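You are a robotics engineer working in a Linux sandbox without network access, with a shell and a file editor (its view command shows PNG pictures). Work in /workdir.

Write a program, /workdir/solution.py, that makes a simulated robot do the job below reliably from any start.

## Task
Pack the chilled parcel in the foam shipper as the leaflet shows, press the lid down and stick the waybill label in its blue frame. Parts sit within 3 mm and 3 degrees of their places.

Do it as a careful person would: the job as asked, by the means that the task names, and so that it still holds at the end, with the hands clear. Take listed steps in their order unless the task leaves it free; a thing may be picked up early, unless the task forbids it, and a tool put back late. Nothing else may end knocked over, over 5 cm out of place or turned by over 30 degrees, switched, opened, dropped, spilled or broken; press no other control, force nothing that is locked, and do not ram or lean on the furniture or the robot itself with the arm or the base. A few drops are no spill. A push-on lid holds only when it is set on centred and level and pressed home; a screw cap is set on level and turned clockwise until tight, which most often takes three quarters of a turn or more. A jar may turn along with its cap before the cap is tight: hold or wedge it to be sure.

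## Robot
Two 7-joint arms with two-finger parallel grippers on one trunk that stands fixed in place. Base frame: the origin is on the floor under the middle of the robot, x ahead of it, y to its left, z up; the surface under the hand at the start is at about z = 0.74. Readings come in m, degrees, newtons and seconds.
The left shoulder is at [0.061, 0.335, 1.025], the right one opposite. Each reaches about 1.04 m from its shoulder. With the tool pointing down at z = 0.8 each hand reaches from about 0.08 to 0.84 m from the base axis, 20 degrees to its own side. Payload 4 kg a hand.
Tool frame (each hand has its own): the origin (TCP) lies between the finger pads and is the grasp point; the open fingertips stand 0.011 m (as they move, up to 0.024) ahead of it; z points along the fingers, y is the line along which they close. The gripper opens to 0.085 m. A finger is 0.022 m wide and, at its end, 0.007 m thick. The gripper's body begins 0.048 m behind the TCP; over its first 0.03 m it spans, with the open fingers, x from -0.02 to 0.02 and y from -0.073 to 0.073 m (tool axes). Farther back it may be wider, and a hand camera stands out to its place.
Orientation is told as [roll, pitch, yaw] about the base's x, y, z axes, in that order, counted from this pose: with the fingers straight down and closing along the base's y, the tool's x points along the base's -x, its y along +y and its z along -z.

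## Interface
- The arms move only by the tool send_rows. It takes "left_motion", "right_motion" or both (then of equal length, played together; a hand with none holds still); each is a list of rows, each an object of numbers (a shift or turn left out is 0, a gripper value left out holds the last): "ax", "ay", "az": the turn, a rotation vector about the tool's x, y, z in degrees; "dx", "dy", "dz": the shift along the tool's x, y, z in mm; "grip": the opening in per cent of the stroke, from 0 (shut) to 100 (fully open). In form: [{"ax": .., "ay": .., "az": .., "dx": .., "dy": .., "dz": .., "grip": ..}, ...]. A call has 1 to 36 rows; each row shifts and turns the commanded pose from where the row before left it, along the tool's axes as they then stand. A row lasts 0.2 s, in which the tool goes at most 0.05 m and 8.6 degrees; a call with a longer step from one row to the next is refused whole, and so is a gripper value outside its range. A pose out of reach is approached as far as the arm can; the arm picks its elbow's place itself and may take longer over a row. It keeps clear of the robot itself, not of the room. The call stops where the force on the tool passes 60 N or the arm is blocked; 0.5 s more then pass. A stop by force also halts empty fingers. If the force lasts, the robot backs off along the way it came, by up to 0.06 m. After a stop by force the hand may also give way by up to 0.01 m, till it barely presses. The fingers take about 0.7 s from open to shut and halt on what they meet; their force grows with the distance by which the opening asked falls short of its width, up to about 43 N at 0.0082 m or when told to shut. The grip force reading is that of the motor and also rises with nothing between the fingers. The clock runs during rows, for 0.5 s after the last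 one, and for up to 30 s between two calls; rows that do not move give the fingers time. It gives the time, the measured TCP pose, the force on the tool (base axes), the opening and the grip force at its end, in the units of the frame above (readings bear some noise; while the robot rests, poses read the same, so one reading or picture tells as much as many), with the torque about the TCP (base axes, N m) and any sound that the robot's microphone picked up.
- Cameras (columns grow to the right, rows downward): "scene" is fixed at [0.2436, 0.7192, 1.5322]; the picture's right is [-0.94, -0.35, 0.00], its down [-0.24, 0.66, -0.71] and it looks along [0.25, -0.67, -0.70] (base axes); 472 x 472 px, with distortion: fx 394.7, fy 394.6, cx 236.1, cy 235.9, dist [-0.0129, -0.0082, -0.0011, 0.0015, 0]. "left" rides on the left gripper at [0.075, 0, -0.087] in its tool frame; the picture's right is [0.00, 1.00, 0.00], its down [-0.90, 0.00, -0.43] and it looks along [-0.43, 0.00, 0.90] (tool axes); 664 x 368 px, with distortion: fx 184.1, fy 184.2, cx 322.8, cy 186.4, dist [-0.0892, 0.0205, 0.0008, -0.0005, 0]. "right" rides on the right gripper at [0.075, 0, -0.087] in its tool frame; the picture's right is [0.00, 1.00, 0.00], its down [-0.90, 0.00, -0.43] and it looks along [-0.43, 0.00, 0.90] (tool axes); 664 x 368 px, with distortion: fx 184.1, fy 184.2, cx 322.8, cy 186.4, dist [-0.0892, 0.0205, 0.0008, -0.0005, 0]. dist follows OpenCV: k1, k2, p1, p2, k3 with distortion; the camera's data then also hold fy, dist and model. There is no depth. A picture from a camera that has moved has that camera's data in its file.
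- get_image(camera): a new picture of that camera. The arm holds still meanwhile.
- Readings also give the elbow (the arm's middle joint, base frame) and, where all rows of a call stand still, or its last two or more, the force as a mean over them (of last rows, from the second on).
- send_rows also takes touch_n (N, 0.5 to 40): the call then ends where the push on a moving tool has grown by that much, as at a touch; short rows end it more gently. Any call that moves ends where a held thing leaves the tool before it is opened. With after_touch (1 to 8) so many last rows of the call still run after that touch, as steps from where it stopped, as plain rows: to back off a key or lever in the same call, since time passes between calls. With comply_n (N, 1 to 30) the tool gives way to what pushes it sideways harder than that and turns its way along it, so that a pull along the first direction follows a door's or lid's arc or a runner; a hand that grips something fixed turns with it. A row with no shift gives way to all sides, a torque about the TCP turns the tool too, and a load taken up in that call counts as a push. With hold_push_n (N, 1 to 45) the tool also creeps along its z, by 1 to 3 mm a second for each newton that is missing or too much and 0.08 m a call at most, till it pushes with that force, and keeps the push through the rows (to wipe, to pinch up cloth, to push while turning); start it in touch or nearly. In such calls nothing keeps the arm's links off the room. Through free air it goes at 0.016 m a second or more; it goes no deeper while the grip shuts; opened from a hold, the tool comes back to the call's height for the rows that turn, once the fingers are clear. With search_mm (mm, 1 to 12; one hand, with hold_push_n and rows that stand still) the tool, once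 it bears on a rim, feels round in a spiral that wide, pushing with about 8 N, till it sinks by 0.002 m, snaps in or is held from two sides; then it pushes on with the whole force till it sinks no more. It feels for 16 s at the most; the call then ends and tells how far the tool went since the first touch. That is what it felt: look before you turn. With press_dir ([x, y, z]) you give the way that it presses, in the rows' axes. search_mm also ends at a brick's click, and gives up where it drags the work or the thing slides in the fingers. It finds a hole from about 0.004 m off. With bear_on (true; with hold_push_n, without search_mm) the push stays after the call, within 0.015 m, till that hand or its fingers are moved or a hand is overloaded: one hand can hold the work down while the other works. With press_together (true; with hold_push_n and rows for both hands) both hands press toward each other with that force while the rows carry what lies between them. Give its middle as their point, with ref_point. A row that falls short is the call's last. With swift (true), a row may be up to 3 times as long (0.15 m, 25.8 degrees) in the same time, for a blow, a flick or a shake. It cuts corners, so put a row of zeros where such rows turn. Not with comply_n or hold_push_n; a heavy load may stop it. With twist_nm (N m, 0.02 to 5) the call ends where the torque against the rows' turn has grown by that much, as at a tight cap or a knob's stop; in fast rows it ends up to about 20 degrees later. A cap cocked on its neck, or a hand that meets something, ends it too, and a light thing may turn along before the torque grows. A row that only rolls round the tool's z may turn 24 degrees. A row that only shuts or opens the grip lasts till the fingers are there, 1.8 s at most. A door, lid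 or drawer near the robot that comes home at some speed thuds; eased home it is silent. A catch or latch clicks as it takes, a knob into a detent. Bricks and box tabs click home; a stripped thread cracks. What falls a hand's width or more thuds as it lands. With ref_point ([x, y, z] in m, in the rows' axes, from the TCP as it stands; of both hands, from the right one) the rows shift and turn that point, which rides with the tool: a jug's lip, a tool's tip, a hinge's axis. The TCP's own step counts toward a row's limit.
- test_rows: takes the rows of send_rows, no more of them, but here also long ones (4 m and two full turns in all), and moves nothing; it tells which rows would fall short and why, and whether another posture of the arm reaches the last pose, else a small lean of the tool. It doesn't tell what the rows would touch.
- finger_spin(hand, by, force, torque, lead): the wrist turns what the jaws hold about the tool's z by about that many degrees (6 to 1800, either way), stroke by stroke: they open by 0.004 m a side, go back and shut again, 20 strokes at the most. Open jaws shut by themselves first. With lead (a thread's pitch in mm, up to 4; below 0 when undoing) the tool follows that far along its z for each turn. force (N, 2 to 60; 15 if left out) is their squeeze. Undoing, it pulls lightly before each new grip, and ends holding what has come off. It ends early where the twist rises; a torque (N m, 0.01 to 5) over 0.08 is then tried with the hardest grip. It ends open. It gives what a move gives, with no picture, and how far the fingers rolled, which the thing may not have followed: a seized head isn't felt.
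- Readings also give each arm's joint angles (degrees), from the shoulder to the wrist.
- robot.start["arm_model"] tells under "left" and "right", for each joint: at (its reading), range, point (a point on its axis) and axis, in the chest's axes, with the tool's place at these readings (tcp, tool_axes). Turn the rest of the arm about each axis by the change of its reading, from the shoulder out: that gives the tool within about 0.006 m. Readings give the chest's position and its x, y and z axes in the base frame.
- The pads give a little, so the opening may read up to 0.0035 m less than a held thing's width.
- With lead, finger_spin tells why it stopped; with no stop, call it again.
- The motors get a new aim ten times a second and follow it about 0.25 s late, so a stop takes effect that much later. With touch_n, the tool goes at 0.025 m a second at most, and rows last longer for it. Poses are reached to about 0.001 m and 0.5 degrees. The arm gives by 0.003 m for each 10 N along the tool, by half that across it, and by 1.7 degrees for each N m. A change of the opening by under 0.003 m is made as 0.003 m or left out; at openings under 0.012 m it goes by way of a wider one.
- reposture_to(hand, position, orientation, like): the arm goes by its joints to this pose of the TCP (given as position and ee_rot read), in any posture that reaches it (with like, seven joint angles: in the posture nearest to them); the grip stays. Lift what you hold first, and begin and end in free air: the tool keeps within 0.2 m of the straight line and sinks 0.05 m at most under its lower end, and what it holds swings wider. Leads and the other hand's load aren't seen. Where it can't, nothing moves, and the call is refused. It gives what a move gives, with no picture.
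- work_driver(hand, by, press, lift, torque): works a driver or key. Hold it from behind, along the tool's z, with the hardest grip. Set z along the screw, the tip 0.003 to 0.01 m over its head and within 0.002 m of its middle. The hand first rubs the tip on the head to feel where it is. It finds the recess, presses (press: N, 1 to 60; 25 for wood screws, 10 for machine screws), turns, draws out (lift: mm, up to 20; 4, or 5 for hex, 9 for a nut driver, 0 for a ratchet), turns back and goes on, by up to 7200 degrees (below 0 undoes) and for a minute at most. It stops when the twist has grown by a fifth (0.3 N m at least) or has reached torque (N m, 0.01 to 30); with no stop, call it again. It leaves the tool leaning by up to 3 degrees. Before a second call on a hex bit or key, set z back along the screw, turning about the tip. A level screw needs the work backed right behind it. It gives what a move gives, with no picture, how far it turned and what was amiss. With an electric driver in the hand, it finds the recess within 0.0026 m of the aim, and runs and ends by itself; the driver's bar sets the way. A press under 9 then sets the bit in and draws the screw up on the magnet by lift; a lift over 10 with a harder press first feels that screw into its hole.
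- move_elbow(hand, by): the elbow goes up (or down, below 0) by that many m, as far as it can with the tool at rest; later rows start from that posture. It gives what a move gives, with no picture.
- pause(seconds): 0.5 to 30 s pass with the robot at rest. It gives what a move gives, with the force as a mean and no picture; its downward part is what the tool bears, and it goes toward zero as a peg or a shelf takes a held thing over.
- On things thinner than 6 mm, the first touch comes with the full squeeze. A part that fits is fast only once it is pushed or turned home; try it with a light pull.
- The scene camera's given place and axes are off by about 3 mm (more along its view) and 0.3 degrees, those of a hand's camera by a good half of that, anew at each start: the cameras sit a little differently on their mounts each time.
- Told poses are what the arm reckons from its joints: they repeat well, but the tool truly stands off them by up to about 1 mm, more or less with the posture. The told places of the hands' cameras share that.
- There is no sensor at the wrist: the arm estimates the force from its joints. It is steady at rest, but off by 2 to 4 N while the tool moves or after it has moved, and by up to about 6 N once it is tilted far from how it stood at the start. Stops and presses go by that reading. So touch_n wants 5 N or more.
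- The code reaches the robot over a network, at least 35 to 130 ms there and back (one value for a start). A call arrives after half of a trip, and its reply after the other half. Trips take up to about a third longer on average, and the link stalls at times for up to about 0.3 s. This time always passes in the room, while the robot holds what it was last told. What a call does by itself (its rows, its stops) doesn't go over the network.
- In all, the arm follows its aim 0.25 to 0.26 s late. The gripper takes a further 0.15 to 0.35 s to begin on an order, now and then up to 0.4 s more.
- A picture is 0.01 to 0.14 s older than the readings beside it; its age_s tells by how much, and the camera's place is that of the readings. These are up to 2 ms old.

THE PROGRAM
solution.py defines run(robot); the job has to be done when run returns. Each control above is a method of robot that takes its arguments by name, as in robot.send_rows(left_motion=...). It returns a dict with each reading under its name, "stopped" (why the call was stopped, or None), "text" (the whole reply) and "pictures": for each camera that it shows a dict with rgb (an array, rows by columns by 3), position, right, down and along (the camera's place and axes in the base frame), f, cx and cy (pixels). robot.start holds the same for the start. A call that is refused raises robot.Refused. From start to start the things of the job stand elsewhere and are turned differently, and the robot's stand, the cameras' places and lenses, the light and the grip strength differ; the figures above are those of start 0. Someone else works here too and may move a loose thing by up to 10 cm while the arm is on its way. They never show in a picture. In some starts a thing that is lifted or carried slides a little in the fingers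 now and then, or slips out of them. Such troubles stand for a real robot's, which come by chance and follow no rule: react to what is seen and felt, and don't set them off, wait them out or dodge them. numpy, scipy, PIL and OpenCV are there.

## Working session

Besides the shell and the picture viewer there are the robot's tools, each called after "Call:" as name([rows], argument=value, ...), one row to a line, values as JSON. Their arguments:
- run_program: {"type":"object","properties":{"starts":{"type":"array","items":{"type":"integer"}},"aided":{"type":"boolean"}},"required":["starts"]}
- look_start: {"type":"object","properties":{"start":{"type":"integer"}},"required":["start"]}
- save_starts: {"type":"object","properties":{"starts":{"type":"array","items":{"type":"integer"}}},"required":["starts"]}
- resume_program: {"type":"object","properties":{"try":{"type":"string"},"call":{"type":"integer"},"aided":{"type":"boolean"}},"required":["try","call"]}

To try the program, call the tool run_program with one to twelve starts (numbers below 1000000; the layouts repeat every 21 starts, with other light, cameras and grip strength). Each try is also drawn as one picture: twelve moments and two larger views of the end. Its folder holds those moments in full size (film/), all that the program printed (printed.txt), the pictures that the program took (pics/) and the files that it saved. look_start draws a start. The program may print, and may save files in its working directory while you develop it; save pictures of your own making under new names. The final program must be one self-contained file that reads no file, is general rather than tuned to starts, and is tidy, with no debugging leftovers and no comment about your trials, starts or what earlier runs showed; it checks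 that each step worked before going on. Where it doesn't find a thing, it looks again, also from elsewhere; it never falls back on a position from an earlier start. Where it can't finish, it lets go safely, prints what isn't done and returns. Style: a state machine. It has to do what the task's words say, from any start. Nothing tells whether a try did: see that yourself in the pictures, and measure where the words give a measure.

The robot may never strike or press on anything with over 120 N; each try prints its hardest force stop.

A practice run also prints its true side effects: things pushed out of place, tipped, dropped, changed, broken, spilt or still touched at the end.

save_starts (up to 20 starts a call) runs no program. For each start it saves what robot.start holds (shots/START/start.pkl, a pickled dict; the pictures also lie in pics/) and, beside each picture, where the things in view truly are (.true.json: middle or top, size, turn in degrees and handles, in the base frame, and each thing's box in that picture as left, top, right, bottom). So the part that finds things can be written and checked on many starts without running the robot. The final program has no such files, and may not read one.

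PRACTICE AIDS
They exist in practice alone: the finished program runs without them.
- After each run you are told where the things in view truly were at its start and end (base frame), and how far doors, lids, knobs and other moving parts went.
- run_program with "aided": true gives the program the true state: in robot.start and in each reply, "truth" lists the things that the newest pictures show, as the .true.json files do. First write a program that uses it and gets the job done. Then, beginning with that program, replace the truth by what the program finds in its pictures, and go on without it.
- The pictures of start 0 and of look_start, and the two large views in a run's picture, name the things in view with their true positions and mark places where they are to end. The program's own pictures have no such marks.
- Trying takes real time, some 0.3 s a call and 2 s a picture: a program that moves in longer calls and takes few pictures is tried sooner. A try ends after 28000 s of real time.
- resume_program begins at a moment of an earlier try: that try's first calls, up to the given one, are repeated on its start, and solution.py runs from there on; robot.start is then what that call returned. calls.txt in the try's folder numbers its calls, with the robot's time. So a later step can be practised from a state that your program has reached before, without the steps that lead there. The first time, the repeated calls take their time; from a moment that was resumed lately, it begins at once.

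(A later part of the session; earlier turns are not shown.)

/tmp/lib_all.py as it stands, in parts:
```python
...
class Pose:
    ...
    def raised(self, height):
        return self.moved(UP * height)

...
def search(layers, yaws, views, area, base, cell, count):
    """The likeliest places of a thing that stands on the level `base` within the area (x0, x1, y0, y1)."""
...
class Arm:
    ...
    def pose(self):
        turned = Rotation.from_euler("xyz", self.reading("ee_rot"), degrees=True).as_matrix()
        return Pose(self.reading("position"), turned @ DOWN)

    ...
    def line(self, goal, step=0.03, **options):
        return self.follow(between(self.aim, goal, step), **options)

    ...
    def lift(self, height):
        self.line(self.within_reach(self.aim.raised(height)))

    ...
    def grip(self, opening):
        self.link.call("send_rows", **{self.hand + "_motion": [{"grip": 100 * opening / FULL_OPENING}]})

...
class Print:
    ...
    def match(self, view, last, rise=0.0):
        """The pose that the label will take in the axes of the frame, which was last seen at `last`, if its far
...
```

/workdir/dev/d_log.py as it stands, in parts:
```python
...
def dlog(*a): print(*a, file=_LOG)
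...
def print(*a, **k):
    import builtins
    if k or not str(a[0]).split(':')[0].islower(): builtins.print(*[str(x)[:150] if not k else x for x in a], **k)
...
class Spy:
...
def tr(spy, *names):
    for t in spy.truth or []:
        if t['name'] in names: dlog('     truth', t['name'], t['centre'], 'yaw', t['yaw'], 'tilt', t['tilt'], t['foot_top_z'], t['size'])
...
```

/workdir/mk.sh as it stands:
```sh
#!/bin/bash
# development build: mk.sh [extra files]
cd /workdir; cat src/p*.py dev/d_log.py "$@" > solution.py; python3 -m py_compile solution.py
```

```bash
cd /workdir; cat > dev/t90.py <<'E'
import glob, re, json, numpy as np, collections
D = collections.defaultdict(list)
for f in sorted(glob.glob('/workdir/runs/*/log.txt')):
    kind = None; st = None; first = False
    for l in open(f):
        if l.startswith('== '):
            st = l.split()[1]; first = True
            if st == 'approach': kind = ' '.join(l.split()[4:6]); pitch = re.search(r'pitch (-?\d+)', l); pitch = pitch and pitch.group(1)
        m = re.search(r'true-believed box (\[.*?\]) yaw (\S+) tilt (\S+)(?: \| shipper (\[.*?\]))?', l)
        if m and st == 'inspect' and first and kind:
            first = False
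            D[kind].append((np.hypot(*json.loads(m.group(1))[:2]), json.loads(m.group(1)), m.group(2), m.group(3), m.group(4), pitch, f.split('/')[-2]))
for k, v in D.items():
    e = np.array([x[0] for x in v]); print(k, len(v), np.percentile(e, [50, 90, 99]).round(1), (e > 3).sum())
    for x in v:
        if x[0] > 3: print('    ', x[1:])
E
python3 dev/t90.py
cat > dev/x50.py <<'E'
def HOOK(job, spy):
    arm = job.arms[1]; r = job.link.readings
    def see(w):
        dlog('--', w); job.link.robot.get_image(camera='right'); tr(spy, 'honey bottle', 'short divider')
    arm.lift(0.0015); arm.grip(0.047); see('open')
Spy.report = lambda s, cam: None
E
./mk.sh dev/x50.py
```

```text
long divider 127 [ 0.9  2.  21.1] 7
     ([6.2, -20.0, 5.0], '2.6', '90', '[0.1, 0.0]', '12', '073_start0')
     ([0.7, -7.7, 0.0], '0.3', '13', '[-0.3, 0.9]', '12', '073_start15')
     ([0.7, -18.7, -8.0], '1.3', '58', '[0.7, 0.5]', '12', '073_start6')
     ([9.9, -13.9, -5.0], '-0.4', '90', '[0.0, -0.2]', '12', '074_start0')
     ([6.3, -51.5, 14.0], '0.0', '157', '[0.6, 0.4]', '12', '074_start16')
     ([-0.5, 21.1, -9.0], '-0.2', '122', '[-1.1, -0.9]', '24', '074_start19')
     ([0.6, -17.8, -8.0], '0.3', '54', '[0.7, 0.5]', '12', '074_start6')
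short divider 229 [0.9 1.7 3.1] 3
     ([0.9, -3.4, 25.0], '-0.3', '23', '[0.9, -1.8]', '0', '025_start22')
     ([3.1, 1.1, 27.0], '-15.6', '90', '[1.9, 0.2]', '0', '073_start3')
     ([22.7, 0.8, 21.0], '2.4', '0', '[1.5, 0.1]', '0', '074_start3')
honey bottle 169 [0.9 1.5 2.1] 1
     ([51.9, 11.2, 21.0], '0.0', '49', '[0.6, 1.2]', '0', '043_start22')
chilli sauce 303 [0.9 1.6 2.2] 2
     ([-3.4, 0.2, 0.0], '0.0', '0', '[-0.3, 0.4]', '0', '072_start80')
     ([-3.5, 0.8, 0.0], '0.0', '0', '[-0.8, 1.4]', '0', '082_start97')
ice brick 297 [1.  1.8 2.6] 1
     ([341.6, 162.4, -40.0], '-66.4', '90', '[-0.8, 0.2]', '0', '045_start46')
lid left 5 [44.2 50.9 54.9] 5
     ([55.3, -0.9, 4.0], '0.4', '5', '[-4.1, -37.4]', '0', '009_start0')
     ([44.3, -0.6, 36.0], '-0.2', '14', '[24.9, -7.6]', '10', '009_start12')
     ([-44.2, -0.5, 37.0], '0.1', '14', '[21.0, 1.6]', '0', '009_start3')
     ([40.1, -1.0, 46.0], '0.2', '7', '[-0.4, -5.1]', '0', '009_start5')
     ([3.7, -1.5, 3.0], '0.3', '2', '[-4.0, -0.8]', '0', '009_start8')
```

Call:
resume_program(try="099_start150", call=125, aided=true)

```text
start 150: the program ran to its end; ended at 191 s after 3 calls; force stops 0; side effects: none; picture: runs/104_start150/film.png
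truly, at the start (base frame, m): foam shipper middle [0.484, 0.077, 0.771], turned 4.0 degrees; long divider middle [0.763, 0.03, 0.767], turned -90.0 degrees; short divider middle [0.725, 0.03, 0.767], turned -90.0 degrees; short divider middle [0.687, 0.03, 0.767], turned -90.0 degrees; chilli sauce bottle middle [0.618, -0.099, 0.779], turned -72.0 degrees; honey bottle middle [0.698, -0.354, 0.779], turned -131.0 degrees; chilli sauce bottle middle [0.566, -0.195, 0.779], turned -36.0 degrees; chilli sauce bottle middle [0.453, -0.356, 0.779], turned 162.0 degrees; honey bottle middle [0.716, -0.129, 0.779], turned 111.0 degrees; chilli sauce bottle middle [0.425, -0.178, 0.779], turned 45.0 degrees; ice brick middle [0.335, 0.349, 0.774], turned 142.0 degrees; ice brick middle [0.623, 0.437, 0.774], turned -33.0 degrees; ice brick middle [0.378, 0.236, 0.774], turned 120.0 degrees; ice brick middle [0.858, 0.391, 0.774], turned -126.0 degrees; foam lid middle [0.588, 0.269, 0.777], turned -2.0 degrees; waybill label middle [0.718, -0.24, 0.815], turned -90.0 degrees
truly, at the end (base frame, m): foam shipper middle [0.484, 0.077, 0.771], turned 4.0 degrees; long divider middle [0.483, 0.077, 0.777], turned 4.0 degrees; short divider middle [0.513, 0.079, 0.777], turned -86.0 degrees; short divider middle [0.453, 0.075, 0.777], turned -86.0 degrees; chilli sauce bottle middle [0.618, -0.099, 0.779], turned -72.0 degrees; honey bottle middle [0.483, 0.108, 0.794], turned -33.0 degrees; chilli sauce bottle middle [0.566, -0.195, 0.779], turned -36.0 degrees; chilli sauce bottle middle [0.453, -0.356, 0.779], turned 162.0 degrees; honey bottle middle [0.486, 0.047, 0.794], turned 177.0 degrees; chilli sauce bottle middle [0.425, -0.178, 0.779], turned 45.0 degrees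; ice brick middle [0.335, 0.349, 0.774], turned 142.0 degrees; ice brick middle [0.623, 0.437, 0.774], turned -33.0 degrees; ice brick middle [0.378, 0.236, 0.774], turned 120.0 degrees; ice brick middle [0.858, 0.391, 0.774], turned -126.0 degrees; foam lid middle [0.588, 0.269, 0.777], turned -2.0 degrees; waybill label middle [0.718, -0.24, 0.815], turned -90.0 degrees
```

```bash
cd /workdir; for r in 072_start80 082_start97; do echo "--- $r"; grep -n -B14 -A6 -E "true-believed box \[-3\.[45], 0\.[28], 0\.0\]" runs/$r/log.txt | cut -c1-230; done
```

```text
--- 072_start80
227-     fit[note_slide] share 0.92 n38 shift [-1.1, 0.3, 1.8] turn 0.0
228-     fit[note_slide] share 0.89 n38 shift [-1.1, 0.4, 1.9] turn 0.0
229-     fit[note_slide] share 0.92 n38 shift [-1.0, 0.3, 1.7] turn 0.0
230-     fit[sight_shipper] share 1.00 n185 shift [0.1, 0.1, 0.0] turn 0.0
231-== insert #157 t219.2 
232-  #158 t222.1 send_ r n11 [0.5306, -0.0215, 0.8889] F [0.1, 0.4, -0.1] w 0.0361 22.4 q [31, 42, -4, 74, 3, 64, -35] 
233-  #159 t223.1 send_ r n2 [0.5322, -0.022, 0.8885] F [-1.1, 0.4, -0.1] w 0.0361 22.4 q [31, 42, -4, 74, 3, 64, -35] 
234-  #160 t227.9 send_ r n23 [0.5321, -0.0219, 0.8351] F [-0.8, 0.6, 0.5] w 0.0361 22.9 q [31, 46, -3, 77, 3, 57, -35] stopped in row 21 (right hand): the force on the tool changed by as much as was asked; the commanded pose now 
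235-== let_go #160 t227.9 
236-     LETGO [-0.3, -0.5, -1.0]
237-  #161 t229.1 send_ r n1 [0.532, -0.0219, 0.835] F [-1.2, 0.9, -0.9] w 0.0471 0.0 q [31, 46, -3, 77, 3, 57, -35] 
238-  #162 t230.9 send_ r n6 [0.5317, -0.0224, 0.8946] F [0.4, 0.6, -1.3] w 0.0471 0.0 q [31, 42, -4, 74, 2, 65, -35] 
239-  #163 t232.2 send_ r n1 [0.5317, -0.0224, 0.8945] F [0.5, 0.6, -1.4] w 0.0851 0.1 q [31, 42, -4, 74, 2, 65, -35] 
240-== inspect #163 t232.2 
241:  #164 pic right | true-believed box [-3.4, 0.2, 0.0] yaw 0.0 tilt 0 | shipper [-0.3, 0.4] -0.1
242-     fit[sight_shipper] share 1.00 n179 shift [-0.0, 0.3, 0.0] turn 0.1
243-     fit[stands_packed] share 0.80 n60 shift [0.4, -3.6, 0.0] turn 2.6
244-== choose #164 t232.2 
245-== approach #164 t232.2 chilli sauce bottle right pitch 0 lean 0 depth 19 cost 1
246-  #166 t235.2 send_ r n10 [0.3664, -0.3294, 0.8588] F [-0.4, 0.6, -0.7] w 0.0552 0.0 q [-3, 18, -4, 127, 2, 35, 4] 
247-  #167 pic right | true-believed base [-0.2, 0.2, 0.0] yaw 0.0 tilt 0 | shipper [-0.3, 0.1] -0.2
--- 082_start97
257-     fit[note_slide] share 1.00 n40 shift [-1.1, 0.5, 1.8] turn 0.0
258-     fit[note_slide] share 1.00 n40 shift [-1.1, 0.5, 1.8] turn 0.0
259-     fit[note_slide] share 1.00 n40 shift [-1.2, 0.5, 1.9] turn 0.0
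260-     fit[note_slide] share 1.00 n40 shift [-1.1, 0.5, 1.7] turn 0.0
261-     fit[sight_shipper] share 1.00 n186 shift [-0.3, -0.3, 0.0] turn 0.0
262-== insert #174 t249.8 
263-  #175 t252.8 send_ r n11 [0.5425, -0.1252, 0.8893] F [0.0, 0.7, 0.4] w 0.036 36.3 q [7, 41, -28, 83, 20, 62, -44] 
264-  #176 t257.6 send_ r n23 [0.5422, -0.1255, 0.8359] F [-0.3, 1.3, 1.7] w 0.036 36.1 q [8, 44, -26, 86, 22, 54, -45] stopped in row 21 (right hand): the force on the tool changed by as much as was asked; the commanded pose now 
265-== let_go #176 t257.6 
266-     LETGO [0.1, -0.1, -0.7]
267-  #177 t258.7 send_ r n1 [0.5423, -0.1254, 0.8356] F [0.7, 1.1, 1.2] w 0.0467 0.1 q [8, 44, -26, 86, 22, 54, -45] 
268-  #178 t260.5 send_ r n6 [0.5421, -0.1254, 0.8953] F [1.0, 0.8, -0.2] w 0.0467 0.0 q [7, 40, -27, 82, 19, 62, -43] 
269-  #179 t261.9 send_ r n1 [0.5421, -0.1253, 0.894] F [0.8, 1.3, 0.1] w 0.0853 0.1 q [7, 40, -27, 83, 19, 62, -43] 
270-== inspect #179 t261.9 
271:  #180 pic right | true-believed box [-3.5, 0.8, 0.0] yaw 0.0 tilt 0 | shipper [-0.8, 1.4] 0.3
272-     fit[sight_shipper] share 1.00 n178 shift [0.2, 0.4, 0.0] turn 0.1
273-     fit[stands_packed] share 0.77 n61 shift [-0.4, -3.6, 0.0] turn 2.1
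274-== choose #180 t261.9 
275-== approach #180 t261.9 chilli sauce bottle right pitch 0 lean 0 depth 19 cost 0
276-  #182 t264.2 send_ r n7 [0.5235, -0.3499, 0.8573] F [0.4, 0.5, 1.4] w 0.0552 0.1 q [-22, 37, -29, 98, 22, 51, -15] 
277-  #183 t265.2 send_ r n2 [0.5253, -0.3499, 0.8601] F [0.0, 1.4, 1.1] w 0.0552 0.1 q [-22, 37, -29, 97, 22, 52, -14] 
```

```bash
cd /workdir; cat > dev/t91.py <<'E'
import glob, re, json, numpy as np, collections
D = collections.defaultdict(list)
for f in sorted(glob.glob('/workdir/runs/*/log.txt')):
    run = f.split('/')[-2]
    if int(run[:3]) < 50 or run[:3] in ('073', '074'): continue
    kind = st = None; cur = None
    for l in open(f):
        if l.startswith('== '):
            st = l.split()[1]; cur = None
            if st == 'approach': kind = ' '.join(l.split()[4:6])
            if st == 'inspect' and kind: cur = dict(run=run, true=None, fits=[]); D[kind].append(cur)
        if cur is None: continue
        m = re.search(r'true-believed box (\[.*?\]) yaw (\S+)', l)
        if m and cur['true'] is None: cur['true'] = (json.loads(m.group(1)), m.group(2))
        m = re.search(r'fit\[stands_packed\] share (\S+) n(\d+) shift (\[.*?\]) turn (\S+)', l)
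        if m: cur['fits'].append((float(m.group(1)), int(m.group(2)), round(float(np.hypot(*json.loads(m.group(3))[:2])), 1), float(m.group(4))))
for k, v in D.items():
    v = [x for x in v if x['fits']]
    if not v: continue
    a = np.array([x['fits'][0] for x in v])
    print(k, len(v), 'share', np.percentile(a[:, 0], [0, 2, 10, 50]).round(2), 'shift', np.percentile(a[:, 2], [50, 90, 98, 100]).round(1), 'turn', np.percentile(a[:, 3], [50, 90, 98, 100]).round(1))
    for x in v:
        if x['fits'][0][2] > 2.5 or len(x['fits']) > 1: print('    ', x)
E
python3 dev/t91.py; cat src/p35_fit.py | sed -n 1,150p
cat > dev/x50.py <<'E'
def HOOK(job, spy):
    arm = job.arms[1]; r = job.link.readings
    def see(w):
        dlog('--', w); job.link.robot.get_image(camera='right'); tr(spy, 'chilli sauce bottle', 'foam shipper')
    arm.lift(0.002); arm.grip(0.047); see('open')
Spy.report = lambda s, cam: None
E
./mk.sh dev/x50.py
```

```text
long divider 68 share [0.77 0.81 0.92 0.99] shift [0.6 1.  1.4 1.7] turn [0.1 0.2 0.4 0.5]
ice brick 200 share [0.17 0.73 0.79 0.88] shift [0.8 1.3 1.9 2.3] turn [0.3 0.7 1.  1.1]
     {'run': '069_start58', 'true': ([0.1, -0.3, 0.0], '-0.2'), 'fits': [(0.17, 70, 0.9, 0.0), (0.29, 79, 3.0, 1.9)]}
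short divider 128 share [0.8  0.87 0.95 1.  ] shift [0.6 1.1 1.3 1.6] turn [0.2 0.4 0.6 0.7]
honey bottle 100 share [0.75 0.77 0.8  0.87] shift [0.6 1.3 1.7 1.8] turn [1.1 2.4 2.7 3.6]
chilli sauce 200 share [0.45 0.56 0.64 0.78] shift [0.8 1.3 1.7 3.8] turn [0.9 2.1 2.8 4.6]
     {'run': '069_start54', 'true': ([-2.0, 0.4, -0.0], '0.0'), 'fits': [(0.59, 61, 3.8, 2.5)]}
     {'run': '072_start80', 'true': ([-3.4, 0.2, 0.0], '0.0'), 'fits': [(0.8, 60, 3.6, 2.6)]}
     {'run': '082_start97', 'true': ([-3.5, 0.8, 0.0], '0.0'), 'fits': [(0.77, 61, 3.6, 2.1)]}


# ---------------------------------------------------------------- fitting shapes to pictures

class Edges:
    """Points on a thing's edges, in its own axes, each with the edge's direction and the side on which
    the picture plane is brighter."""

    def __init__(self, plane, points, along, bright, least=3.0):
        self.plane, self.points, self.along, self.bright, self.least = plane, points, along, bright, least

    def only(self, keep):
        return Edges(self.plane, self.points[keep], self.along[keep], self.bright[keep], self.least)


def rectangle(plane, half, z, bright_inside=True, pitch=0.006, trim=0.004):
    """The edges of a level rectangle."""
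    points, along, inward = [], [], []
    for axis in (0, 1):
        run = np.linspace(trim - half[axis], half[axis] - trim, max(3, int(2 * half[axis] / pitch)))
        t, n = np.eye(3)[axis], np.eye(3)[1 - axis]
        for sign in (-1, 1):
            points.append(run[:, None] * t + sign * half[1 - axis] * n + z * UP)
            along.append(np.tile(t, (len(run), 1)))
            inward.append(np.tile(-sign * n, (len(run), 1)))
    return Edges(plane, np.vstack(points), np.vstack(along), np.vstack(inward) * (1 if bright_inside else -1))


def silhouette(plane, pieces, eye, pitch=0.003):
    """The outline, seen from `eye`, of convex pieces that are brighter than what lies behind them."""
    ahead = unit(np.vstack(pieces).mean(0) - eye)
    across = np.linalg.svd(ahead[None])[2][1:]

    def flat(points):
        return (100 * (points - eye) @ across.T / np.maximum((points - eye) @ ahead, 1e-3)[:, None]).astype(np.float32)

    rings = [piece[cv2.convexHull(flat(piece), returnPoints=False)[:, 0]] for piece in pieces]
    points, along, bright = [], [], []
    for ring, piece in zip(rings, pieces):
        others = [flat(other) for other in rings if other is not ring]
        for a, b in zip(ring, np.roll(ring, -1, 0)):
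            count = max(1, round(np.linalg.norm(b - a) / pitch))
            run = a + (b - a) * ((np.arange(count) + 0.5) / count)[:, None]
            for point, (u, v) in zip(run, flat(run).tolist()):
                if all(cv2.pointPolygonTest(other, (u, v), True) < -0.3 for other in others):
                    points.append(point)
                    along.append(b - a)
                    bright.append(piece.mean(0) - point)
    points, along, bright = (np.reshape(v, (-1, 3)) for v in (points, along, bright))
    return Edges(plane, points, unit(along), unit(bright), least=6.0)


class Trace:
    """Where a picture shows a thing's edges: each point's step, looked for within `reach` pixels across it."""

    def __init__(self, view, edges, pose, reach):
        self.view, self.looked = view, 0
        self.points, self.uv, self.normal = np.zeros((0, 3)), np.zeros((0, 2)), np.zeros((0, 2))
        if len(edges.points):
            edges = edges.only(view.sees(pose.at(edges.points)))
        if len(edges.points):
            self.measure(edges, pose, reach)

    def measure(self, edges, pose, reach):
        view, world = self.view, pose.at(edges.points)
        uv = view.project(world)
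        along = unit(view.project(world + 1e-4 * edges.along @ pose.R.T) - uv + 1e-9)
        normal = along[:, ::-1] * [1, -1]
        side = ((view.project(world + 1e-4 * edges.bright @ pose.R.T) - uv) * normal).sum(1)
        normal *= np.where(side < 0, -1, 1)[:, None]
        steps = np.arange(-reach - 1.5, reach + 1.51, 0.5)
        line = uv[:, None] + steps[:, None] * normal[:, None]
        profile = sum(view.sample(view.plane(edges.plane), line + k * along[:, None]) for k in (-0.7, 0, 0.7)) / 3
        slope = (profile[:, 4:] + profile[:, 3:-1] - profile[:, 1:-3] - profile[:, :-4]) / 3
        clear = view.sample(view.clear, line[:, 3:-3]) > 0.99
        steps, rows = steps[3:-3], np.arange(len(uv))
        peaks = slope[:, 1:-1] * (clear & (slope[:, 1:-1] >= slope[:, :-2]) & (slope[:, 1:-1] > slope[:, 2:]))
        best = np.argmax(peaks * np.exp(-0.5 * (steps / reach) ** 2), 1)
        before, at, after = (slope[rows, best + k] for k in range(3))
        offset = steps[best] + 0.25 * np.clip((after - before) / np.maximum(2 * at - before - after, 1e-6), -1, 1)
        found = peaks[rows, best] > edges.least
        self.looked = len(uv)
        self.points, self.uv, self.normal = edges.points[found], (uv + offset[:, None] * normal)[found], normal[found]

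    def misses(self, pose, camera=None):
        seen = self.view.pixels((camera or self.view.camera).local(pose.at(self.points)))
        return ((seen - self.uv) * self.normal).sum(1)


def traces(shape, pose, views, reach):
    found = [Trace(view, edges, pose, reach) for view in views for edges in shape(pose.local(view.camera.p))]
    return [t for t in found if t.looked]


def solve(misses, start, scale, rounds=3):
    """Robust least squares. `misses(x)` is in pixels; x counts in expected spreads, which hold it near 0."""
    x = np.array(start, float)
    for _ in range(rounds):
        r = misses(x)
        J = np.column_stack([(misses(x + 1e-3 * e) - r) / 1e-3 for e in np.eye(len(x))])
        w = 1 / (1 + (r / scale) ** 2) ** 2
        x -= np.linalg.solve(J.T @ (J * w[:, None]) + np.eye(len(x)), J.T @ (w * r) + x)
    return x


def freedoms(*ways):
    """The ways in which a fit may move a thing: ("shift", direction, metres) or ("turn", axis, degrees)."""
    return np.array([np.r_[unit(v) * size, 0, 0, 0] if way == "shift" else np.r_[0, 0, 0, unit(v) * np.radians(size)]
                     for way, v, size in ways])


ON_LEVEL = freedoms(("shift", (1, 0, 0), 0.01), ("shift", (0, 1, 0), 0.01), ("turn", UP, 8))
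ANYHOW = freedoms(("shift", (1, 0, 0), 0.005), ("shift", (0, 1, 0), 0.005), ("shift", UP, 0.008),
                  ("turn", UP, 3), ("turn", (1, 0, 0), 3), ("turn", (0, 1, 0), 3))


class Fit:
    """A shape fitted to pictures: its pose, how many edge points could be seen and the share that agree."""

    def __init__(self, shape, guess, views, free=ON_LEVEL, reaches=(5, 3, 2)):
        x, self.pose, found = np.zeros(len(free)), guess, []
        for reach in reaches:
            found = traces(shape, self.pose, views, reach)
            if not found:
                break
            x = solve(lambda x: np.concatenate([t.misses(guess.nudged(x @ free)) for t in found]), x, reach / 2.5)
            self.pose = guess.nudged(x @ free)
        self.seen = sum(t.looked for t in found)
        self.share = sum(int((np.abs(t.misses(self.pose)) < 1.0).sum()) for t in found) / max(self.seen, 1)

    def good(self, share=0.55, seen=20):
        return self.share >= share and self.seen >= seen


def calibrate(views, shape, guess, mount):
    """Finds a hand camera's mount error from its pictures of a level thing. Gives it and the thing's pose."""
    spread = np.array([0.002, 0.002, 0.002, 0.004, 0.004, 0.004])
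    x = np.r_[np.r_[mount.p, np.radians(turn_vector(mount.R))] / spread, np.zeros(3)]

    def unpack(x):
        return Pose().nudged(x[:6] * spread), guess.nudged(x[6:] @ ON_LEVEL)

    def misses(x):
        mount, pose = unpack(x)
        return np.concatenate([np.zeros(0)] + [t.misses(pose, t.view.told @ mount) for t in found])

    for reach in (8, 6, 4, 2, 2):
        mount, pose = unpack(x)
        for view in views:
            view.camera = view.told @ mount
```

Call:
resume_program(try="072_start80", call=160, aided=true)

```text
start 80: the program ran to its end; ended at 230 s after 3 calls; force stops 0; side effects: none; picture: runs/105_start80/film.png
truly, at the start (base frame, m): foam shipper middle [0.56, 0.039, 0.771], turned -90.0 degrees; long divider middle [0.763, 0.03, 0.767], turned -90.0 degrees; short divider middle [0.725, 0.03, 0.767], turned -90.0 degrees; short divider middle [0.687, 0.03, 0.767], turned -90.0 degrees; chilli sauce bottle middle [0.82, -0.355, 0.779], turned -18.0 degrees; honey bottle middle [0.491, -0.213, 0.779], turned -82.0 degrees; chilli sauce bottle middle [0.41, -0.133, 0.779], turned -147.0 degrees; chilli sauce bottle middle [0.366, -0.329, 0.779], turned -45.0 degrees; honey bottle middle [0.584, -0.179, 0.779], turned 76.0 degrees; chilli sauce bottle middle [0.602, -0.364, 0.779], turned 113.0 degrees; ice brick middle [0.371, 0.121, 0.774], turned 21.0 degrees; ice brick middle [0.617, 0.398, 0.774], turned 116.0 degrees; ice brick middle [0.82, 0.329, 0.774], turned 35.0 degrees; ice brick middle [0.428, 0.413, 0.774], turned 18.0 degrees; foam lid middle [0.62, 0.278, 0.777], turned 0.0 degrees; waybill label middle [0.735, -0.246, 0.815], turned -88.0 degrees
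truly, at the end (base frame, m): foam shipper middle [0.561, 0.039, 0.771], turned -90.0 degrees; long divider middle [0.561, 0.038, 0.777], turned -90.0 degrees; short divider middle [0.56, 0.069, 0.777], turned 0.0 degrees; short divider middle [0.561, 0.008, 0.777], turned 0.0 degrees; honey bottle middle [0.53, 0.039, 0.794], turned -109.0 degrees; chilli sauce bottle middle [0.592, -0.022, 0.794], turned -120.0 degrees; chilli sauce bottle middle [0.366, -0.329, 0.779], turned -45.0 degrees; honey bottle middle [0.591, 0.039, 0.794], turned 45.0 degrees; chilli sauce bottle middle [0.531, -0.026, 0.794], turned 53.0 degrees; ice brick middle [0.371, 0.121, 0.774], turned 21.0 degrees; ice brick middle [0.617, 0.398, 0.774], turned 116.0 degrees; ice brick middle [0.82, 0.329, 0.774], turned 35.0 degrees; ice brick middle [0.428, 0.413, 0.774], turned 18.0 degrees; foam lid middle [0.62, 0.278, 0.777], turned 0.0 degrees; waybill label middle [0.735, -0.246, 0.815], turned -88.0 degrees; label feeder middle [0.753, -0.245, 0.777], turned -88.0 degrees
```

```bash
cd /workdir; cat runs/105_start80/log.txt | cut -c1-220; sed -n 208,226p runs/072_start80/log.txt | cut -c1-220
cat > dev/x50.py <<'E'
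def HOOK(job, spy):
    arm = job.arms[1]; r = job.link.readings
    dlog(r['right_position'], r['right_ee_rot'])
    def see(w):
        dlog('--', w); job.link.robot.get_image(camera='right')
        for t in spy.truth:
            if 'bottle' in t['name'] and np.hypot(*(np.array(t['centre'])[:2] - arm.pose.p[:2])) < 0.015: dlog('     truth', t)
    see('down'); arm.lift(0.002); see('eased'); arm.grip(0.040); see('0.040'); arm.grip(0.047); see('open')
Spy.report = lambda s, cam: None
E
./mk.sh dev/x50.py
```

```text
  #1 t228.9 send_ r n2 [0.5323, -0.0217, 0.8366] F [-0.4, 1.4, -3.4] w 0.0361 23.2 q [31, 46, -3, 77, 3, 57, -35] 
  #2 t229.9 send_ r n1 [0.5325, -0.0217, 0.8369] F [-0.5, 1.5, -2.1] w 0.0471 0.3 q [31, 46, -3, 77, 3, 57, -35] 
-- open
     truth foam shipper [0.561, 0.039, 0.771] yaw -90.0 tilt 0 [0.74, 0.803] [0.273, 0.156, 0.063]
     truth chilli sauce bottle [0.82, -0.355, 0.779] yaw -18.0 tilt 0 [0.74, 0.818] [0.052, 0.052, 0.078]
     truth chilli sauce bottle [0.592, -0.022, 0.794] yaw -120.0 tilt 0 [0.755, 0.833] [0.052, 0.052, 0.078]
     truth chilli sauce bottle [0.366, -0.329, 0.779] yaw -45.0 tilt 0 [0.74, 0.818] [0.052, 0.052, 0.078]
     truth chilli sauce bottle [0.531, -0.026, 0.794] yaw 53.0 tilt 0 [0.755, 0.833] [0.052, 0.052, 0.078]
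== end t229.9
  #144 t203.9 send_ r n1 [0.5919, -0.0229, 0.8363] F [0.0, -0.3, -0.4] w 0.0467 0.0 q [23, 53, -16, 64, 14, 65, 22] 
  #145 t205.7 send_ r n6 [0.592, -0.0221, 0.8943] F [-0.9, 0.0, -1.3] w 0.0467 0.1 q [23, 50, -16, 59, 13, 72, 22] 
  #146 t207.0 send_ r n1 [0.5921, -0.0221, 0.8944] F [-0.8, 0.0, -1.3] w 0.0849 0.1 q [23, 50, -16, 59, 13, 72, 22] 
== inspect #146 t207.0 
  #147 pic right | true-believed box [-0.2, -0.4, 0.0] yaw 0.0 tilt 0 | shipper [-0.3, -0.3] -0.1
     fit[sight_shipper] share 0.98 n170 shift [-0.1, 0.3, 0.0] turn 0.0
     fit[stands_packed] share 0.60 n60 shift [1.5, -0.8, 0.0] turn 0.2
== choose #147 t207.0 
== approach #147 t207.0 chilli sauce bottle right pitch 0 lean 0 depth 19 cost 1
  #149 t209.9 send_ r n10 [0.6031, -0.3644, 0.8583] F [-0.9, 0.2, -0.2] w 0.0547 0.0 q [-13, 43, -16, 81, 13, 58, 51] 
  #150 pic right | true-believed base [-1.3, 0.3, 0.0] yaw 0.0 tilt 0 | shipper [-0.2, -0.6] -0.1
== take #150 t209.9 
  #151 t211.0 send_ r n2 [0.6033, -0.3632, 0.8457] F [0.1, 0.2, 0.8] w 0.0547 0.0 q [-13, 44, -17, 81, 14, 57, 54] 
  #152 t212.8 send_ r n6 [0.6032, -0.3637, 0.8211] F [-0.7, 0.9, 2.4] w 0.0547 0.0 q [-13, 46, -16, 83, 15, 53, 54] 
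  #153 t214.4 send_ r n1 [0.6031, -0.3636, 0.8211] F [-0.7, 0.9, 2.2] w 0.0361 23.0 q [-13, 46, -16, 83, 15, 53, 54] 
  #154 t215.8 send_ r n4 [0.6026, -0.3642, 0.842] F [-0.4, 0.3, -2.8] w 0.0361 22.7 q [-13, 44, -17, 82, 14, 56, 54] 
== carry #154 t215.8 
  #156 t219.2 send_ r n13 [0.5309, -0.021, 0.9357] F [-1.7, 0.5, -1.1] w 0.0361 22.3 q [31, 40, -4, 70, 3, 71, -34] 
  #157 pic right | true-believed tool [-0.4, -0.0, -0.4] yaw 0.0 tilt 0 | shipper [-0.2, -0.6] -0.1
```

Call:
resume_program(try="072_start80", call=160, aided=true)

```text
start 80: the program ran to its end; ended at 232 s after 7 calls; force stops 0; side effects: none; picture: runs/106_start80/film.png
truly, at the start (base frame, m): foam shipper middle [0.56, 0.039, 0.771], turned -90.0 degrees; long divider middle [0.763, 0.03, 0.767], turned -90.0 degrees; short divider middle [0.725, 0.03, 0.767], turned -90.0 degrees; short divider middle [0.687, 0.03, 0.767], turned -90.0 degrees; chilli sauce bottle middle [0.82, -0.355, 0.779], turned -18.0 degrees; honey bottle middle [0.491, -0.213, 0.779], turned -82.0 degrees; chilli sauce bottle middle [0.41, -0.133, 0.779], turned -147.0 degrees; chilli sauce bottle middle [0.366, -0.329, 0.779], turned -45.0 degrees; honey bottle middle [0.584, -0.179, 0.779], turned 76.0 degrees; chilli sauce bottle middle [0.602, -0.364, 0.779], turned 113.0 degrees; ice brick middle [0.371, 0.121, 0.774], turned 21.0 degrees; ice brick middle [0.617, 0.398, 0.774], turned 116.0 degrees; ice brick middle [0.82, 0.329, 0.774], turned 35.0 degrees; ice brick middle [0.428, 0.413, 0.774], turned 18.0 degrees; foam lid middle [0.62, 0.278, 0.777], turned 0.0 degrees; waybill label middle [0.735, -0.246, 0.815], turned -88.0 degrees
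truly, at the end (base frame, m): foam shipper middle [0.561, 0.039, 0.771], turned -90.0 degrees; long divider middle [0.561, 0.039, 0.777], turned -90.0 degrees; short divider middle [0.56, 0.069, 0.777], turned 0.0 degrees; short divider middle [0.561, 0.008, 0.777], turned 0.0 degrees; honey bottle middle [0.53, 0.039, 0.794], turned -109.0 degrees; chilli sauce bottle middle [0.592, -0.022, 0.794], turned -120.0 degrees; chilli sauce bottle middle [0.366, -0.329, 0.779], turned -45.0 degrees; honey bottle middle [0.591, 0.039, 0.794], turned 45.0 degrees; chilli sauce bottle middle [0.531, -0.024, 0.794], turned 53.0 degrees; ice brick middle [0.371, 0.121, 0.774], turned 21.0 degrees; ice brick middle [0.617, 0.398, 0.774], turned 116.0 degrees; ice brick middle [0.82, 0.329, 0.774], turned 35.0 degrees; ice brick middle [0.428, 0.413, 0.774], turned 18.0 degrees; foam lid middle [0.62, 0.278, 0.777], turned 0.0 degrees; waybill label middle [0.735, -0.246, 0.815], turned -88.0 degrees; label feeder middle [0.753, -0.245, 0.777], turned -88.0 degrees
```

```bash
cd /workdir; cat runs/106_start80/log.txt | cut -c1-260
```

```text
[0.5321, -0.0216, 0.835] [0.0, -0.1, -179.9]
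-- down
     truth {'name': 'chilli sauce bottle', 'centre': [0.531, -0.022, 0.793], 'size': [0.052, 0.052, 0.078], 'yaw': 52.0, 'tilt': 0, 'foot_top_z': [0.754, 0.832]}
  #2 t229.0 send_ r n2 [0.5323, -0.0218, 0.8368] F [-0.3, 1.5, -3.3] w 0.0361 22.5 q [31, 46, -3, 77, 3, 57, -35] 
-- eased
     truth {'name': 'chilli sauce bottle', 'centre': [0.531, -0.022, 0.795], 'size': [0.052, 0.052, 0.078], 'yaw': 52.0, 'tilt': 0, 'foot_top_z': [0.755, 0.834]}
  #4 t230.5 send_ r n1 [0.5324, -0.0219, 0.837] F [-1.6, 1.4, -1.4] w 0.04 0.3 q [31, 46, -3, 77, 3, 57, -35] 
-- 0.040
     truth {'name': 'chilli sauce bottle', 'centre': [0.531, -0.024, 0.794], 'size': [0.052, 0.052, 0.078], 'yaw': 53.0, 'tilt': 0, 'foot_top_z': [0.755, 0.833]}
  #6 t231.7 send_ r n1 [0.5323, -0.0219, 0.8369] F [-1.7, 1.6, -1.4] w 0.0471 0.1 q [31, 46, -3, 77, 3, 57, -35] 
-- open
     truth {'name': 'chilli sauce bottle', 'centre': [0.531, -0.024, 0.794], 'size': [0.052, 0.052, 0.078], 'yaw': 53.0, 'tilt': 0, 'foot_top_z': [0.755, 0.833]}
== end t231.7
```

```bash
cd /workdir; cat > dev/t92.py <<'E'
import glob, re, json, numpy as np, collections
R = []
for f in sorted(glob.glob('/workdir/runs/*/log.txt')):
    run = f.split('/')[-2]
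    if int(run[:3]) < 40 or run[:3] in ('073', '074'): continue
    kind = st = None; z = None
    for l in open(f):
        if l.startswith('== '):
            st = l.split()[1]; first = True
            if st == 'approach': kind = 'bottle' in l and 'pitch 0 ' in l; z = None
        m = re.match(r'  #\d+ t\S+ send_ . n\d+ (\[.*?\]) F (\[.*?\]) w (\S+) (\S+)', l)
        if m and st == 'insert': z = json.loads(m.group(1))[2]; w = float(m.group(3))
        if m and st == 'take' and float(m.group(3)) < 0.04 and first: zp = json.loads(m.group(1))[2]; first = False
        m = re.search(r'true-believed box (\[.*?\])', l)
        if m and st == 'inspect' and first and kind and z:
            first = False; R.append((z, zp, w, np.hypot(*json.loads(m.group(1))[:2]), run))
a = np.array([r[:4] for r in R]); print(len(a), 'let-go z', np.percentile(a[:, 0], [0, 5, 25, 50, 75, 95, 100]).round(4), 'pick z', np.percentile(a[:, 1], [0, 5, 25, 50, 75, 95, 100]).round(4))
for r in sorted(R, key=lambda r: -r[3])[:12]: print(r)
for lo in np.arange(0.834, 0.841, 0.0005):
    s = (a[:, 0] >= lo) & (a[:, 0] < lo + 0.0005)
    if s.any(): print('%.4f' % lo, s.sum(), a[s, 3].mean().round(2), a[s, 3].max().round(1))
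E
python3 dev/t92.py
cat > dev/x50.py <<'E'
def HOOK(job, spy):
    arm = job.arms[1]; r = job.link.readings
    base = arm.pose
    def see():
        job.link.robot.get_image(camera='right')
        t = min((t for t in spy.truth if 'bottle' in t['name']), key=lambda t: np.hypot(*(np.array(t['centre'])[:2] - base.p[:2])))
        return np.round((np.array(t['centre']) - [0.531, -0.022, 0.794]) * 1000).tolist()
    arm.grip(0.047)
    for dz in (-1, -0.5, 0, 0.4, 0.8, 1.2, 1.6, 2, 2.4, 2.8, 3.2, 4, 5):
        for rep in range(2):
            arm.line(base.raised(0.001 + dz / 1000)); z0 = arm.pose.p[2]
            arm.grip(0); w = arm.width
            arm.line(arm.aim.raised(0.006), 0.006)
            arm.line(arm.aim.raised(-0.012), 0.002, touch_n=8); z1 = arm.pose.p[2]
            arm.grip(0.047)
            dlog('RESULT dz', dz, 'grip z', z0, 'w', w, 'down z', z1, 'open z', arm.pose.p[2], see())
Spy.report = lambda s, cam: None
E
./mk.sh dev/x50.py
```

```text
348 let-go z [0.8351 0.8359 0.8364 0.8367 0.8371 0.8396 0.8468] pick z [0.8211 0.8216 0.8219 0.8223 0.8226 0.823  0.8235]
(0.8359, 0.8216, 0.036, np.float64(3.5902646142032486), '082_start97')
(0.8351, 0.8211, 0.0361, np.float64(3.40587727318528), '072_start80')
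(0.8363, 0.8219, 0.0359, np.float64(2.2), '069_start56')
(0.8357, 0.8218, 0.0356, np.float64(2.118962010041709), '070_start58')
(0.8367, 0.822, 0.0358, np.float64(2.118962010041709), '072_start77')
(0.8365, 0.8222, 0.0357, np.float64(2.0615528128088303), '072_start85')
(0.8362, 0.8216, 0.036, np.float64(2.039607805437114), '069_start54')
(0.837, 0.8224, 0.0356, np.float64(2.0024984394500787), '043_start33')
(0.8365, 0.8217, 0.0356, np.float64(1.96468827043885), '069_start60')
(0.8369, 0.8221, 0.0355, np.float64(1.94164878389476), '045_start44')
(0.8468, 0.8226, 0.0348, np.float64(1.94164878389476), '070_start71')
(0.8368, 0.8217, 0.0356, np.float64(1.9313207915827966), '041_start39')
0.8350 5 1.45 3.4
0.8355 20 1.15 3.6
0.8360 69 0.84 2.2
0.8365 137 0.93 2.1
0.8370 67 0.84 2.0
0.8375 24 0.95 1.6
0.8380 3 1.29 1.6
0.8385 2 0.58 0.7
0.8390 2 0.65 1.1
0.8395 4 0.67 1.1
0.8400 1 1.53 1.5
0.8405 2 1.02 1.4
0.8410 1 0.78 0.8
```

Call:
resume_program(try="072_start80", call=160, aided=true)

```text
start 80: the program ran to its end; ended at 410 s after 157 calls; force stops 0; side effects: none; picture: runs/107_start80/film.png
truly, at the start (base frame, m): foam shipper middle [0.56, 0.039, 0.771], turned -90.0 degrees; long divider middle [0.763, 0.03, 0.767], turned -90.0 degrees; short divider middle [0.725, 0.03, 0.767], turned -90.0 degrees; short divider middle [0.687, 0.03, 0.767], turned -90.0 degrees; chilli sauce bottle middle [0.82, -0.355, 0.779], turned -18.0 degrees; honey bottle middle [0.491, -0.213, 0.779], turned -82.0 degrees; chilli sauce bottle middle [0.41, -0.133, 0.779], turned -147.0 degrees; chilli sauce bottle middle [0.366, -0.329, 0.779], turned -45.0 degrees; honey bottle middle [0.584, -0.179, 0.779], turned 76.0 degrees; chilli sauce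 bottle middle [0.602, -0.364, 0.779], turned 113.0 degrees; ice brick middle [0.371, 0.121, 0.774], turned 21.0 degrees; ice brick middle [0.617, 0.398, 0.774], turned 116.0 degrees; ice brick middle [0.82, 0.329, 0.774], turned 35.0 degrees; ice brick middle [0.428, 0.413, 0.774], turned 18.0 degrees; foam lid middle [0.62, 0.278, 0.777], turned 0.0 degrees; waybill label middle [0.735, -0.246, 0.815], turned -88.0 degrees
truly, at the end (base frame, m): foam shipper middle [0.562, 0.039, 0.771], turned -90.0 degrees; long divider middle [0.562, 0.039, 0.777], turned -89.0 degrees; short divider middle [0.561, 0.07, 0.777], turned 0.0 degrees; short divider middle [0.562, 0.009, 0.777], turned 0.0 degrees; honey bottle middle [0.531, 0.04, 0.794], turned -109.0 degrees; chilli sauce bottle middle [0.594, -0.022, 0.794], turned -119.0 degrees; chilli sauce bottle middle [0.366, -0.329, 0.779], turned -45.0 degrees; honey bottle middle [0.592, 0.039, 0.794], turned 45.0 degrees; chilli sauce bottle middle [0.534, -0.022, 0.794], turned 50.0 degrees; ice brick middle [0.371, 0.121, 0.774], turned 21.0 degrees; ice brick middle [0.617, 0.398, 0.774], turned 116.0 degrees; ice brick middle [0.82, 0.329, 0.774], turned 35.0 degrees; ice brick middle [0.428, 0.413, 0.774], turned 18.0 degrees; foam lid middle [0.62, 0.278, 0.777], turned 0.0 degrees; waybill label middle [0.735, -0.246, 0.815], turned -88.0 degrees; label feeder middle [0.753, -0.245, 0.777], turned -88.0 degrees
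```

```bash
cd /workdir; grep -E "RESULT|Trace|Error" runs/107_start80/log.txt | cut -c1-260
```

```text
RESULT dz -1 grip z 0.8348 w 0.0361 down z 0.8347 open z 0.8348 [0.0, 0.0, 0.0]
RESULT dz -1 grip z 0.8348 w 0.0361 down z 0.8347 open z 0.8348 [0.0, 1.0, 0.0]
RESULT dz -0.5 grip z 0.8345 w 0.0361 down z 0.8356 open z 0.8356 [0.0, 1.0, 0.0]
RESULT dz -0.5 grip z 0.8357 w 0.0361 down z 0.8352 open z 0.8353 [0.0, 0.0, 0.0]
RESULT dz 0 grip z 0.836 w 0.0361 down z 0.8359 open z 0.8359 [0.0, 1.0, 0.0]
RESULT dz 0 grip z 0.8359 w 0.0361 down z 0.8354 open z 0.8355 [1.0, 1.0, 0.0]
RESULT dz 0.4 grip z 0.8366 w 0.0361 down z 0.8362 open z 0.8362 [1.0, 0.0, 0.0]
RESULT dz 0.4 grip z 0.8362 w 0.0361 down z 0.8358 open z 0.8358 [1.0, 0.0, 0.0]
RESULT dz 0.8 grip z 0.8371 w 0.0361 down z 0.837 open z 0.8369 [1.0, 0.0, 0.0]
RESULT dz 0.8 grip z 0.8368 w 0.0361 down z 0.8364 open z 0.8364 [1.0, 0.0, 0.0]
RESULT dz 1.2 grip z 0.8376 w 0.0361 down z 0.837 open z 0.8371 [1.0, 1.0, 0.0]
RESULT dz 1.2 grip z 0.8371 w 0.0361 down z 0.8394 open z 0.8381 [1.0, 1.0, 0.0]
RESULT dz 1.6 grip z 0.8365 w 0.0361 down z 0.8362 open z 0.8363 [1.0, 1.0, 0.0]
RESULT dz 1.6 grip z 0.8375 w 0.0357 down z 0.8369 open z 0.8369 [1.0, 0.0, 0.0]
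RESULT dz 2 grip z 0.838 w 0.0357 down z 0.8377 open z 0.8377 [1.0, 1.0, 0.0]
RESULT dz 2 grip z 0.838 w 0.0357 down z 0.8376 open z 0.8376 [2.0, 0.0, 0.0]
RESULT dz 2.4 grip z 0.8376 w 0.0357 down z 0.8376 open z 0.8377 [2.0, 1.0, 0.0]
RESULT dz 2.4 grip z 0.8384 w 0.0357 down z 0.8382 open z 0.8382 [2.0, 1.0, 0.0]
RESULT dz 2.8 grip z 0.8383 w 0.0357 down z 0.8379 open z 0.8379 [2.0, 0.0, 0.0]
RESULT dz 2.8 grip z 0.8388 w 0.0357 down z 0.8389 open z 0.8389 [3.0, 0.0, 0.0]
RESULT dz 3.2 grip z 0.8388 w 0.0357 down z 0.8386 open z 0.8387 [2.0, 0.0, 0.0]
RESULT dz 3.2 grip z 0.8389 w 0.0357 down z 0.8387 open z 0.8389 [3.0, 0.0, 0.0]
RESULT dz 4 grip z 0.8398 w 0.0357 down z 0.8396 open z 0.8397 [3.0, 0.0, 0.0]
RESULT dz 4 grip z 0.8399 w 0.0357 down z 0.8397 open z 0.8397 [3.0, 0.0, 0.0]
RESULT dz 5 grip z 0.8406 w 0.0357 down z 0.8405 open z 0.8407 [3.0, 0.0, 0.0]
RESULT dz 5 grip z 0.8408 w 0.0357 down z 0.8407 open z 0.8407 [3.0, 0.0, 0.0]
```

```bash
cd /workdir; cat dev/t71.py | head -30; cat dev/ed.py; cat runs/099_start150/pics/156_right.json | head -c 900; sed -n 1,60p src/p30_view.py
```

```text
# t71.py RUN x,y,yaw names... : rectified views of the open shipper at the dividers' top
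from t46 import *
run=sys.argv[1]; x,y,yaw=map(float,sys.argv[2].split(',')); pose=Pose.flat(x,y,TABLE,yaw); L=[]
def crop(v,pose,z,size=(400,250)):
    xs=np.linspace(-0.128,0.128,size[0]); ys=np.linspace(0.08,-0.08,size[1])
    P=pose.at(np.stack(np.meshgrid(xs,ys,[z]),-1)[:,:,0]); uv=v.project(P).astype(np.float32)
    return cv2.remap(np.clip(v.rgb*1.3,0,255).astype(np.uint8),uv[...,0],uv[...,1],cv2.INTER_CUBIC)
for n in sys.argv[3:]:
    v=View(pic(run,n[:3]+('_left' if n[3]=='l' else '_right')))
    im=np.ascontiguousarray(crop(v,pose,FLOOR+0.044)[...,::-1]); cv2.putText(im,n,(3,14),0,0.5,(0,255,255)); L.append(im)
while len(L)%4: L.append(0*L[0])
cv2.imwrite('/workdir/v/seq.png',np.vstack([np.hstack(L[i:i+4]) for i in range(0,len(L),4)]))
def sub(p,*pairs):
    p='/workdir/'+p; s=open(p).read()
    for a,b in pairs:
        assert s.count(a)==1,(p,a[:60],s.count(a))
        s=s.replace(a,b)
    open(p,'w').write(s)
def cut(p,a,b,new):
    p='/workdir/'+p; s=open(p).read(); i=s.index(a); j=s.index(b,i) if b else len(s)
    open(p,'w').write(s[:i]+new+s[j:])
{"position": [0.4783, 0.1835, 0.9817], "right": [0.9976, 0.0693, -0.0017], "down": [0.0634, -0.9014, 0.4282], "along": [0.0281, -0.4273, -0.9037], "f": 184.1, "cx": 322.8, "cy": 186.4, "fy": 184.2, "dist": [-0.0892, 0.0205, 0.0008, -0.0005, 0], "model": "radial", "age_s": 0.052}

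# ---------------------------------------------------------------- pictures

def ramp(value, low, high):
    return np.clip((value - low) / (high - low), 0, 1)


def excess(a, b):
    return (a - b) / (a + b + 8)


# Picture planes in which edges are looked for, and masks that tell how much a pixel is of a colour.
PLANES = {
    "light": lambda r, g, b: 0.45 * r + 0.4 * g + 0.15 * b,
    "red": lambda r, g, b: r - g,
    "yellow": lambda r, g, b: g - b,
    "blue": lambda r, g, b: b - r,
    "brown": lambda r, g, b: r - b,
    "tan": lambda r, g, b: 0.3 * r + 0.7 * g - b,
    "card": lambda r, g, b: 50 * PLANES["is brown"](r, g, b),
    "is white": lambda r, g, b: ramp(np.minimum(r, b), 105, 140),
    "is paper": lambda r, g, b: ramp(cv2.dilate(np.minimum(r, b), np.ones((2, 2))), 125, 175),
    "is cream": lambda r, g, b: ramp(excess(r, b), -0.02, 0.0) * ramp(g, 80, 100),
    "is red": lambda r, g, b: ramp(excess(r, g), 0.2, 0.3),
    "is yellow": lambda r, g, b: ramp(excess(np.minimum(r, g), b), 0.3, 0.42),
    "is blue": lambda r, g, b: ramp(excess(b, r), 0.21, 0.3),
    "is ice": lambda r, g, b: np.maximum(PLANES["is blue"](r, g, b), ramp(b - r, 45, 65)),
    "is card": lambda r, g, b: PLANES["is brown"](r, g, b) * ramp(excess(g, b), 0.10, 0.16),
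    "is ink": lambda r, g, b: ramp(b - r - cv2.medianBlur(b - r, 5), 2, 14),
    "is brown": lambda r, g, b: (ramp(excess(r, b), 0.06, 0.14) * ramp(excess(r, g), 0.03, 0.07)
                                 * ramp(excess(r, g), 0.32, 0.24) * ramp(excess(g, b), 0.48, 0.38)),
}
TABLE_COLOUR = np.array([91.0, 108.0, 120.0])


class View:
    """One picture with its camera. `mount` corrects the camera's told place, in the camera's own axes;
    `gain` evens out its colours; `clear` marks the pixels that show the room."""

    def __init__(self, picture, mount=None, gain=1.0):
        self.rgb = (np.asarray(picture["rgb"]) * gain).astype(np.float32)
        axes = np.column_stack([picture["right"], picture["down"], picture["along"]])
        self.told = Pose(picture["position"], Rotation.from_matrix(axes).as_matrix())
        self.camera = self.told @ (mount or Pose())
        self.focal = np.array([picture["f"], picture.get("fy", picture["f"])])
        self.centre = np.array([picture["cx"], picture["cy"]])
        self.dist = np.asarray(picture.get("dist", np.zeros(5)), float)
        self.clear = np.zeros(self.rgb.shape[:2], np.float32)
        self.clear[2:-2, 2:-2] = 1
        self.planes = {}

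    def pixels(self, q):
        """Pixels of points in the camera's axes; those behind it land far outside the picture."""
        ahead = q[..., 2] > 0.01
        xy = np.clip(q[..., :2] / np.where(ahead, q[..., 2], 1.0)[..., None], -5, 5)
        x, y = xy[..., 0], xy[..., 1]
        k1, k2, p1, p2, k3 = self.dist
        r = x * x + y * y
        g = 1 + r * (k1 + r * (k2 + r * k3))
```

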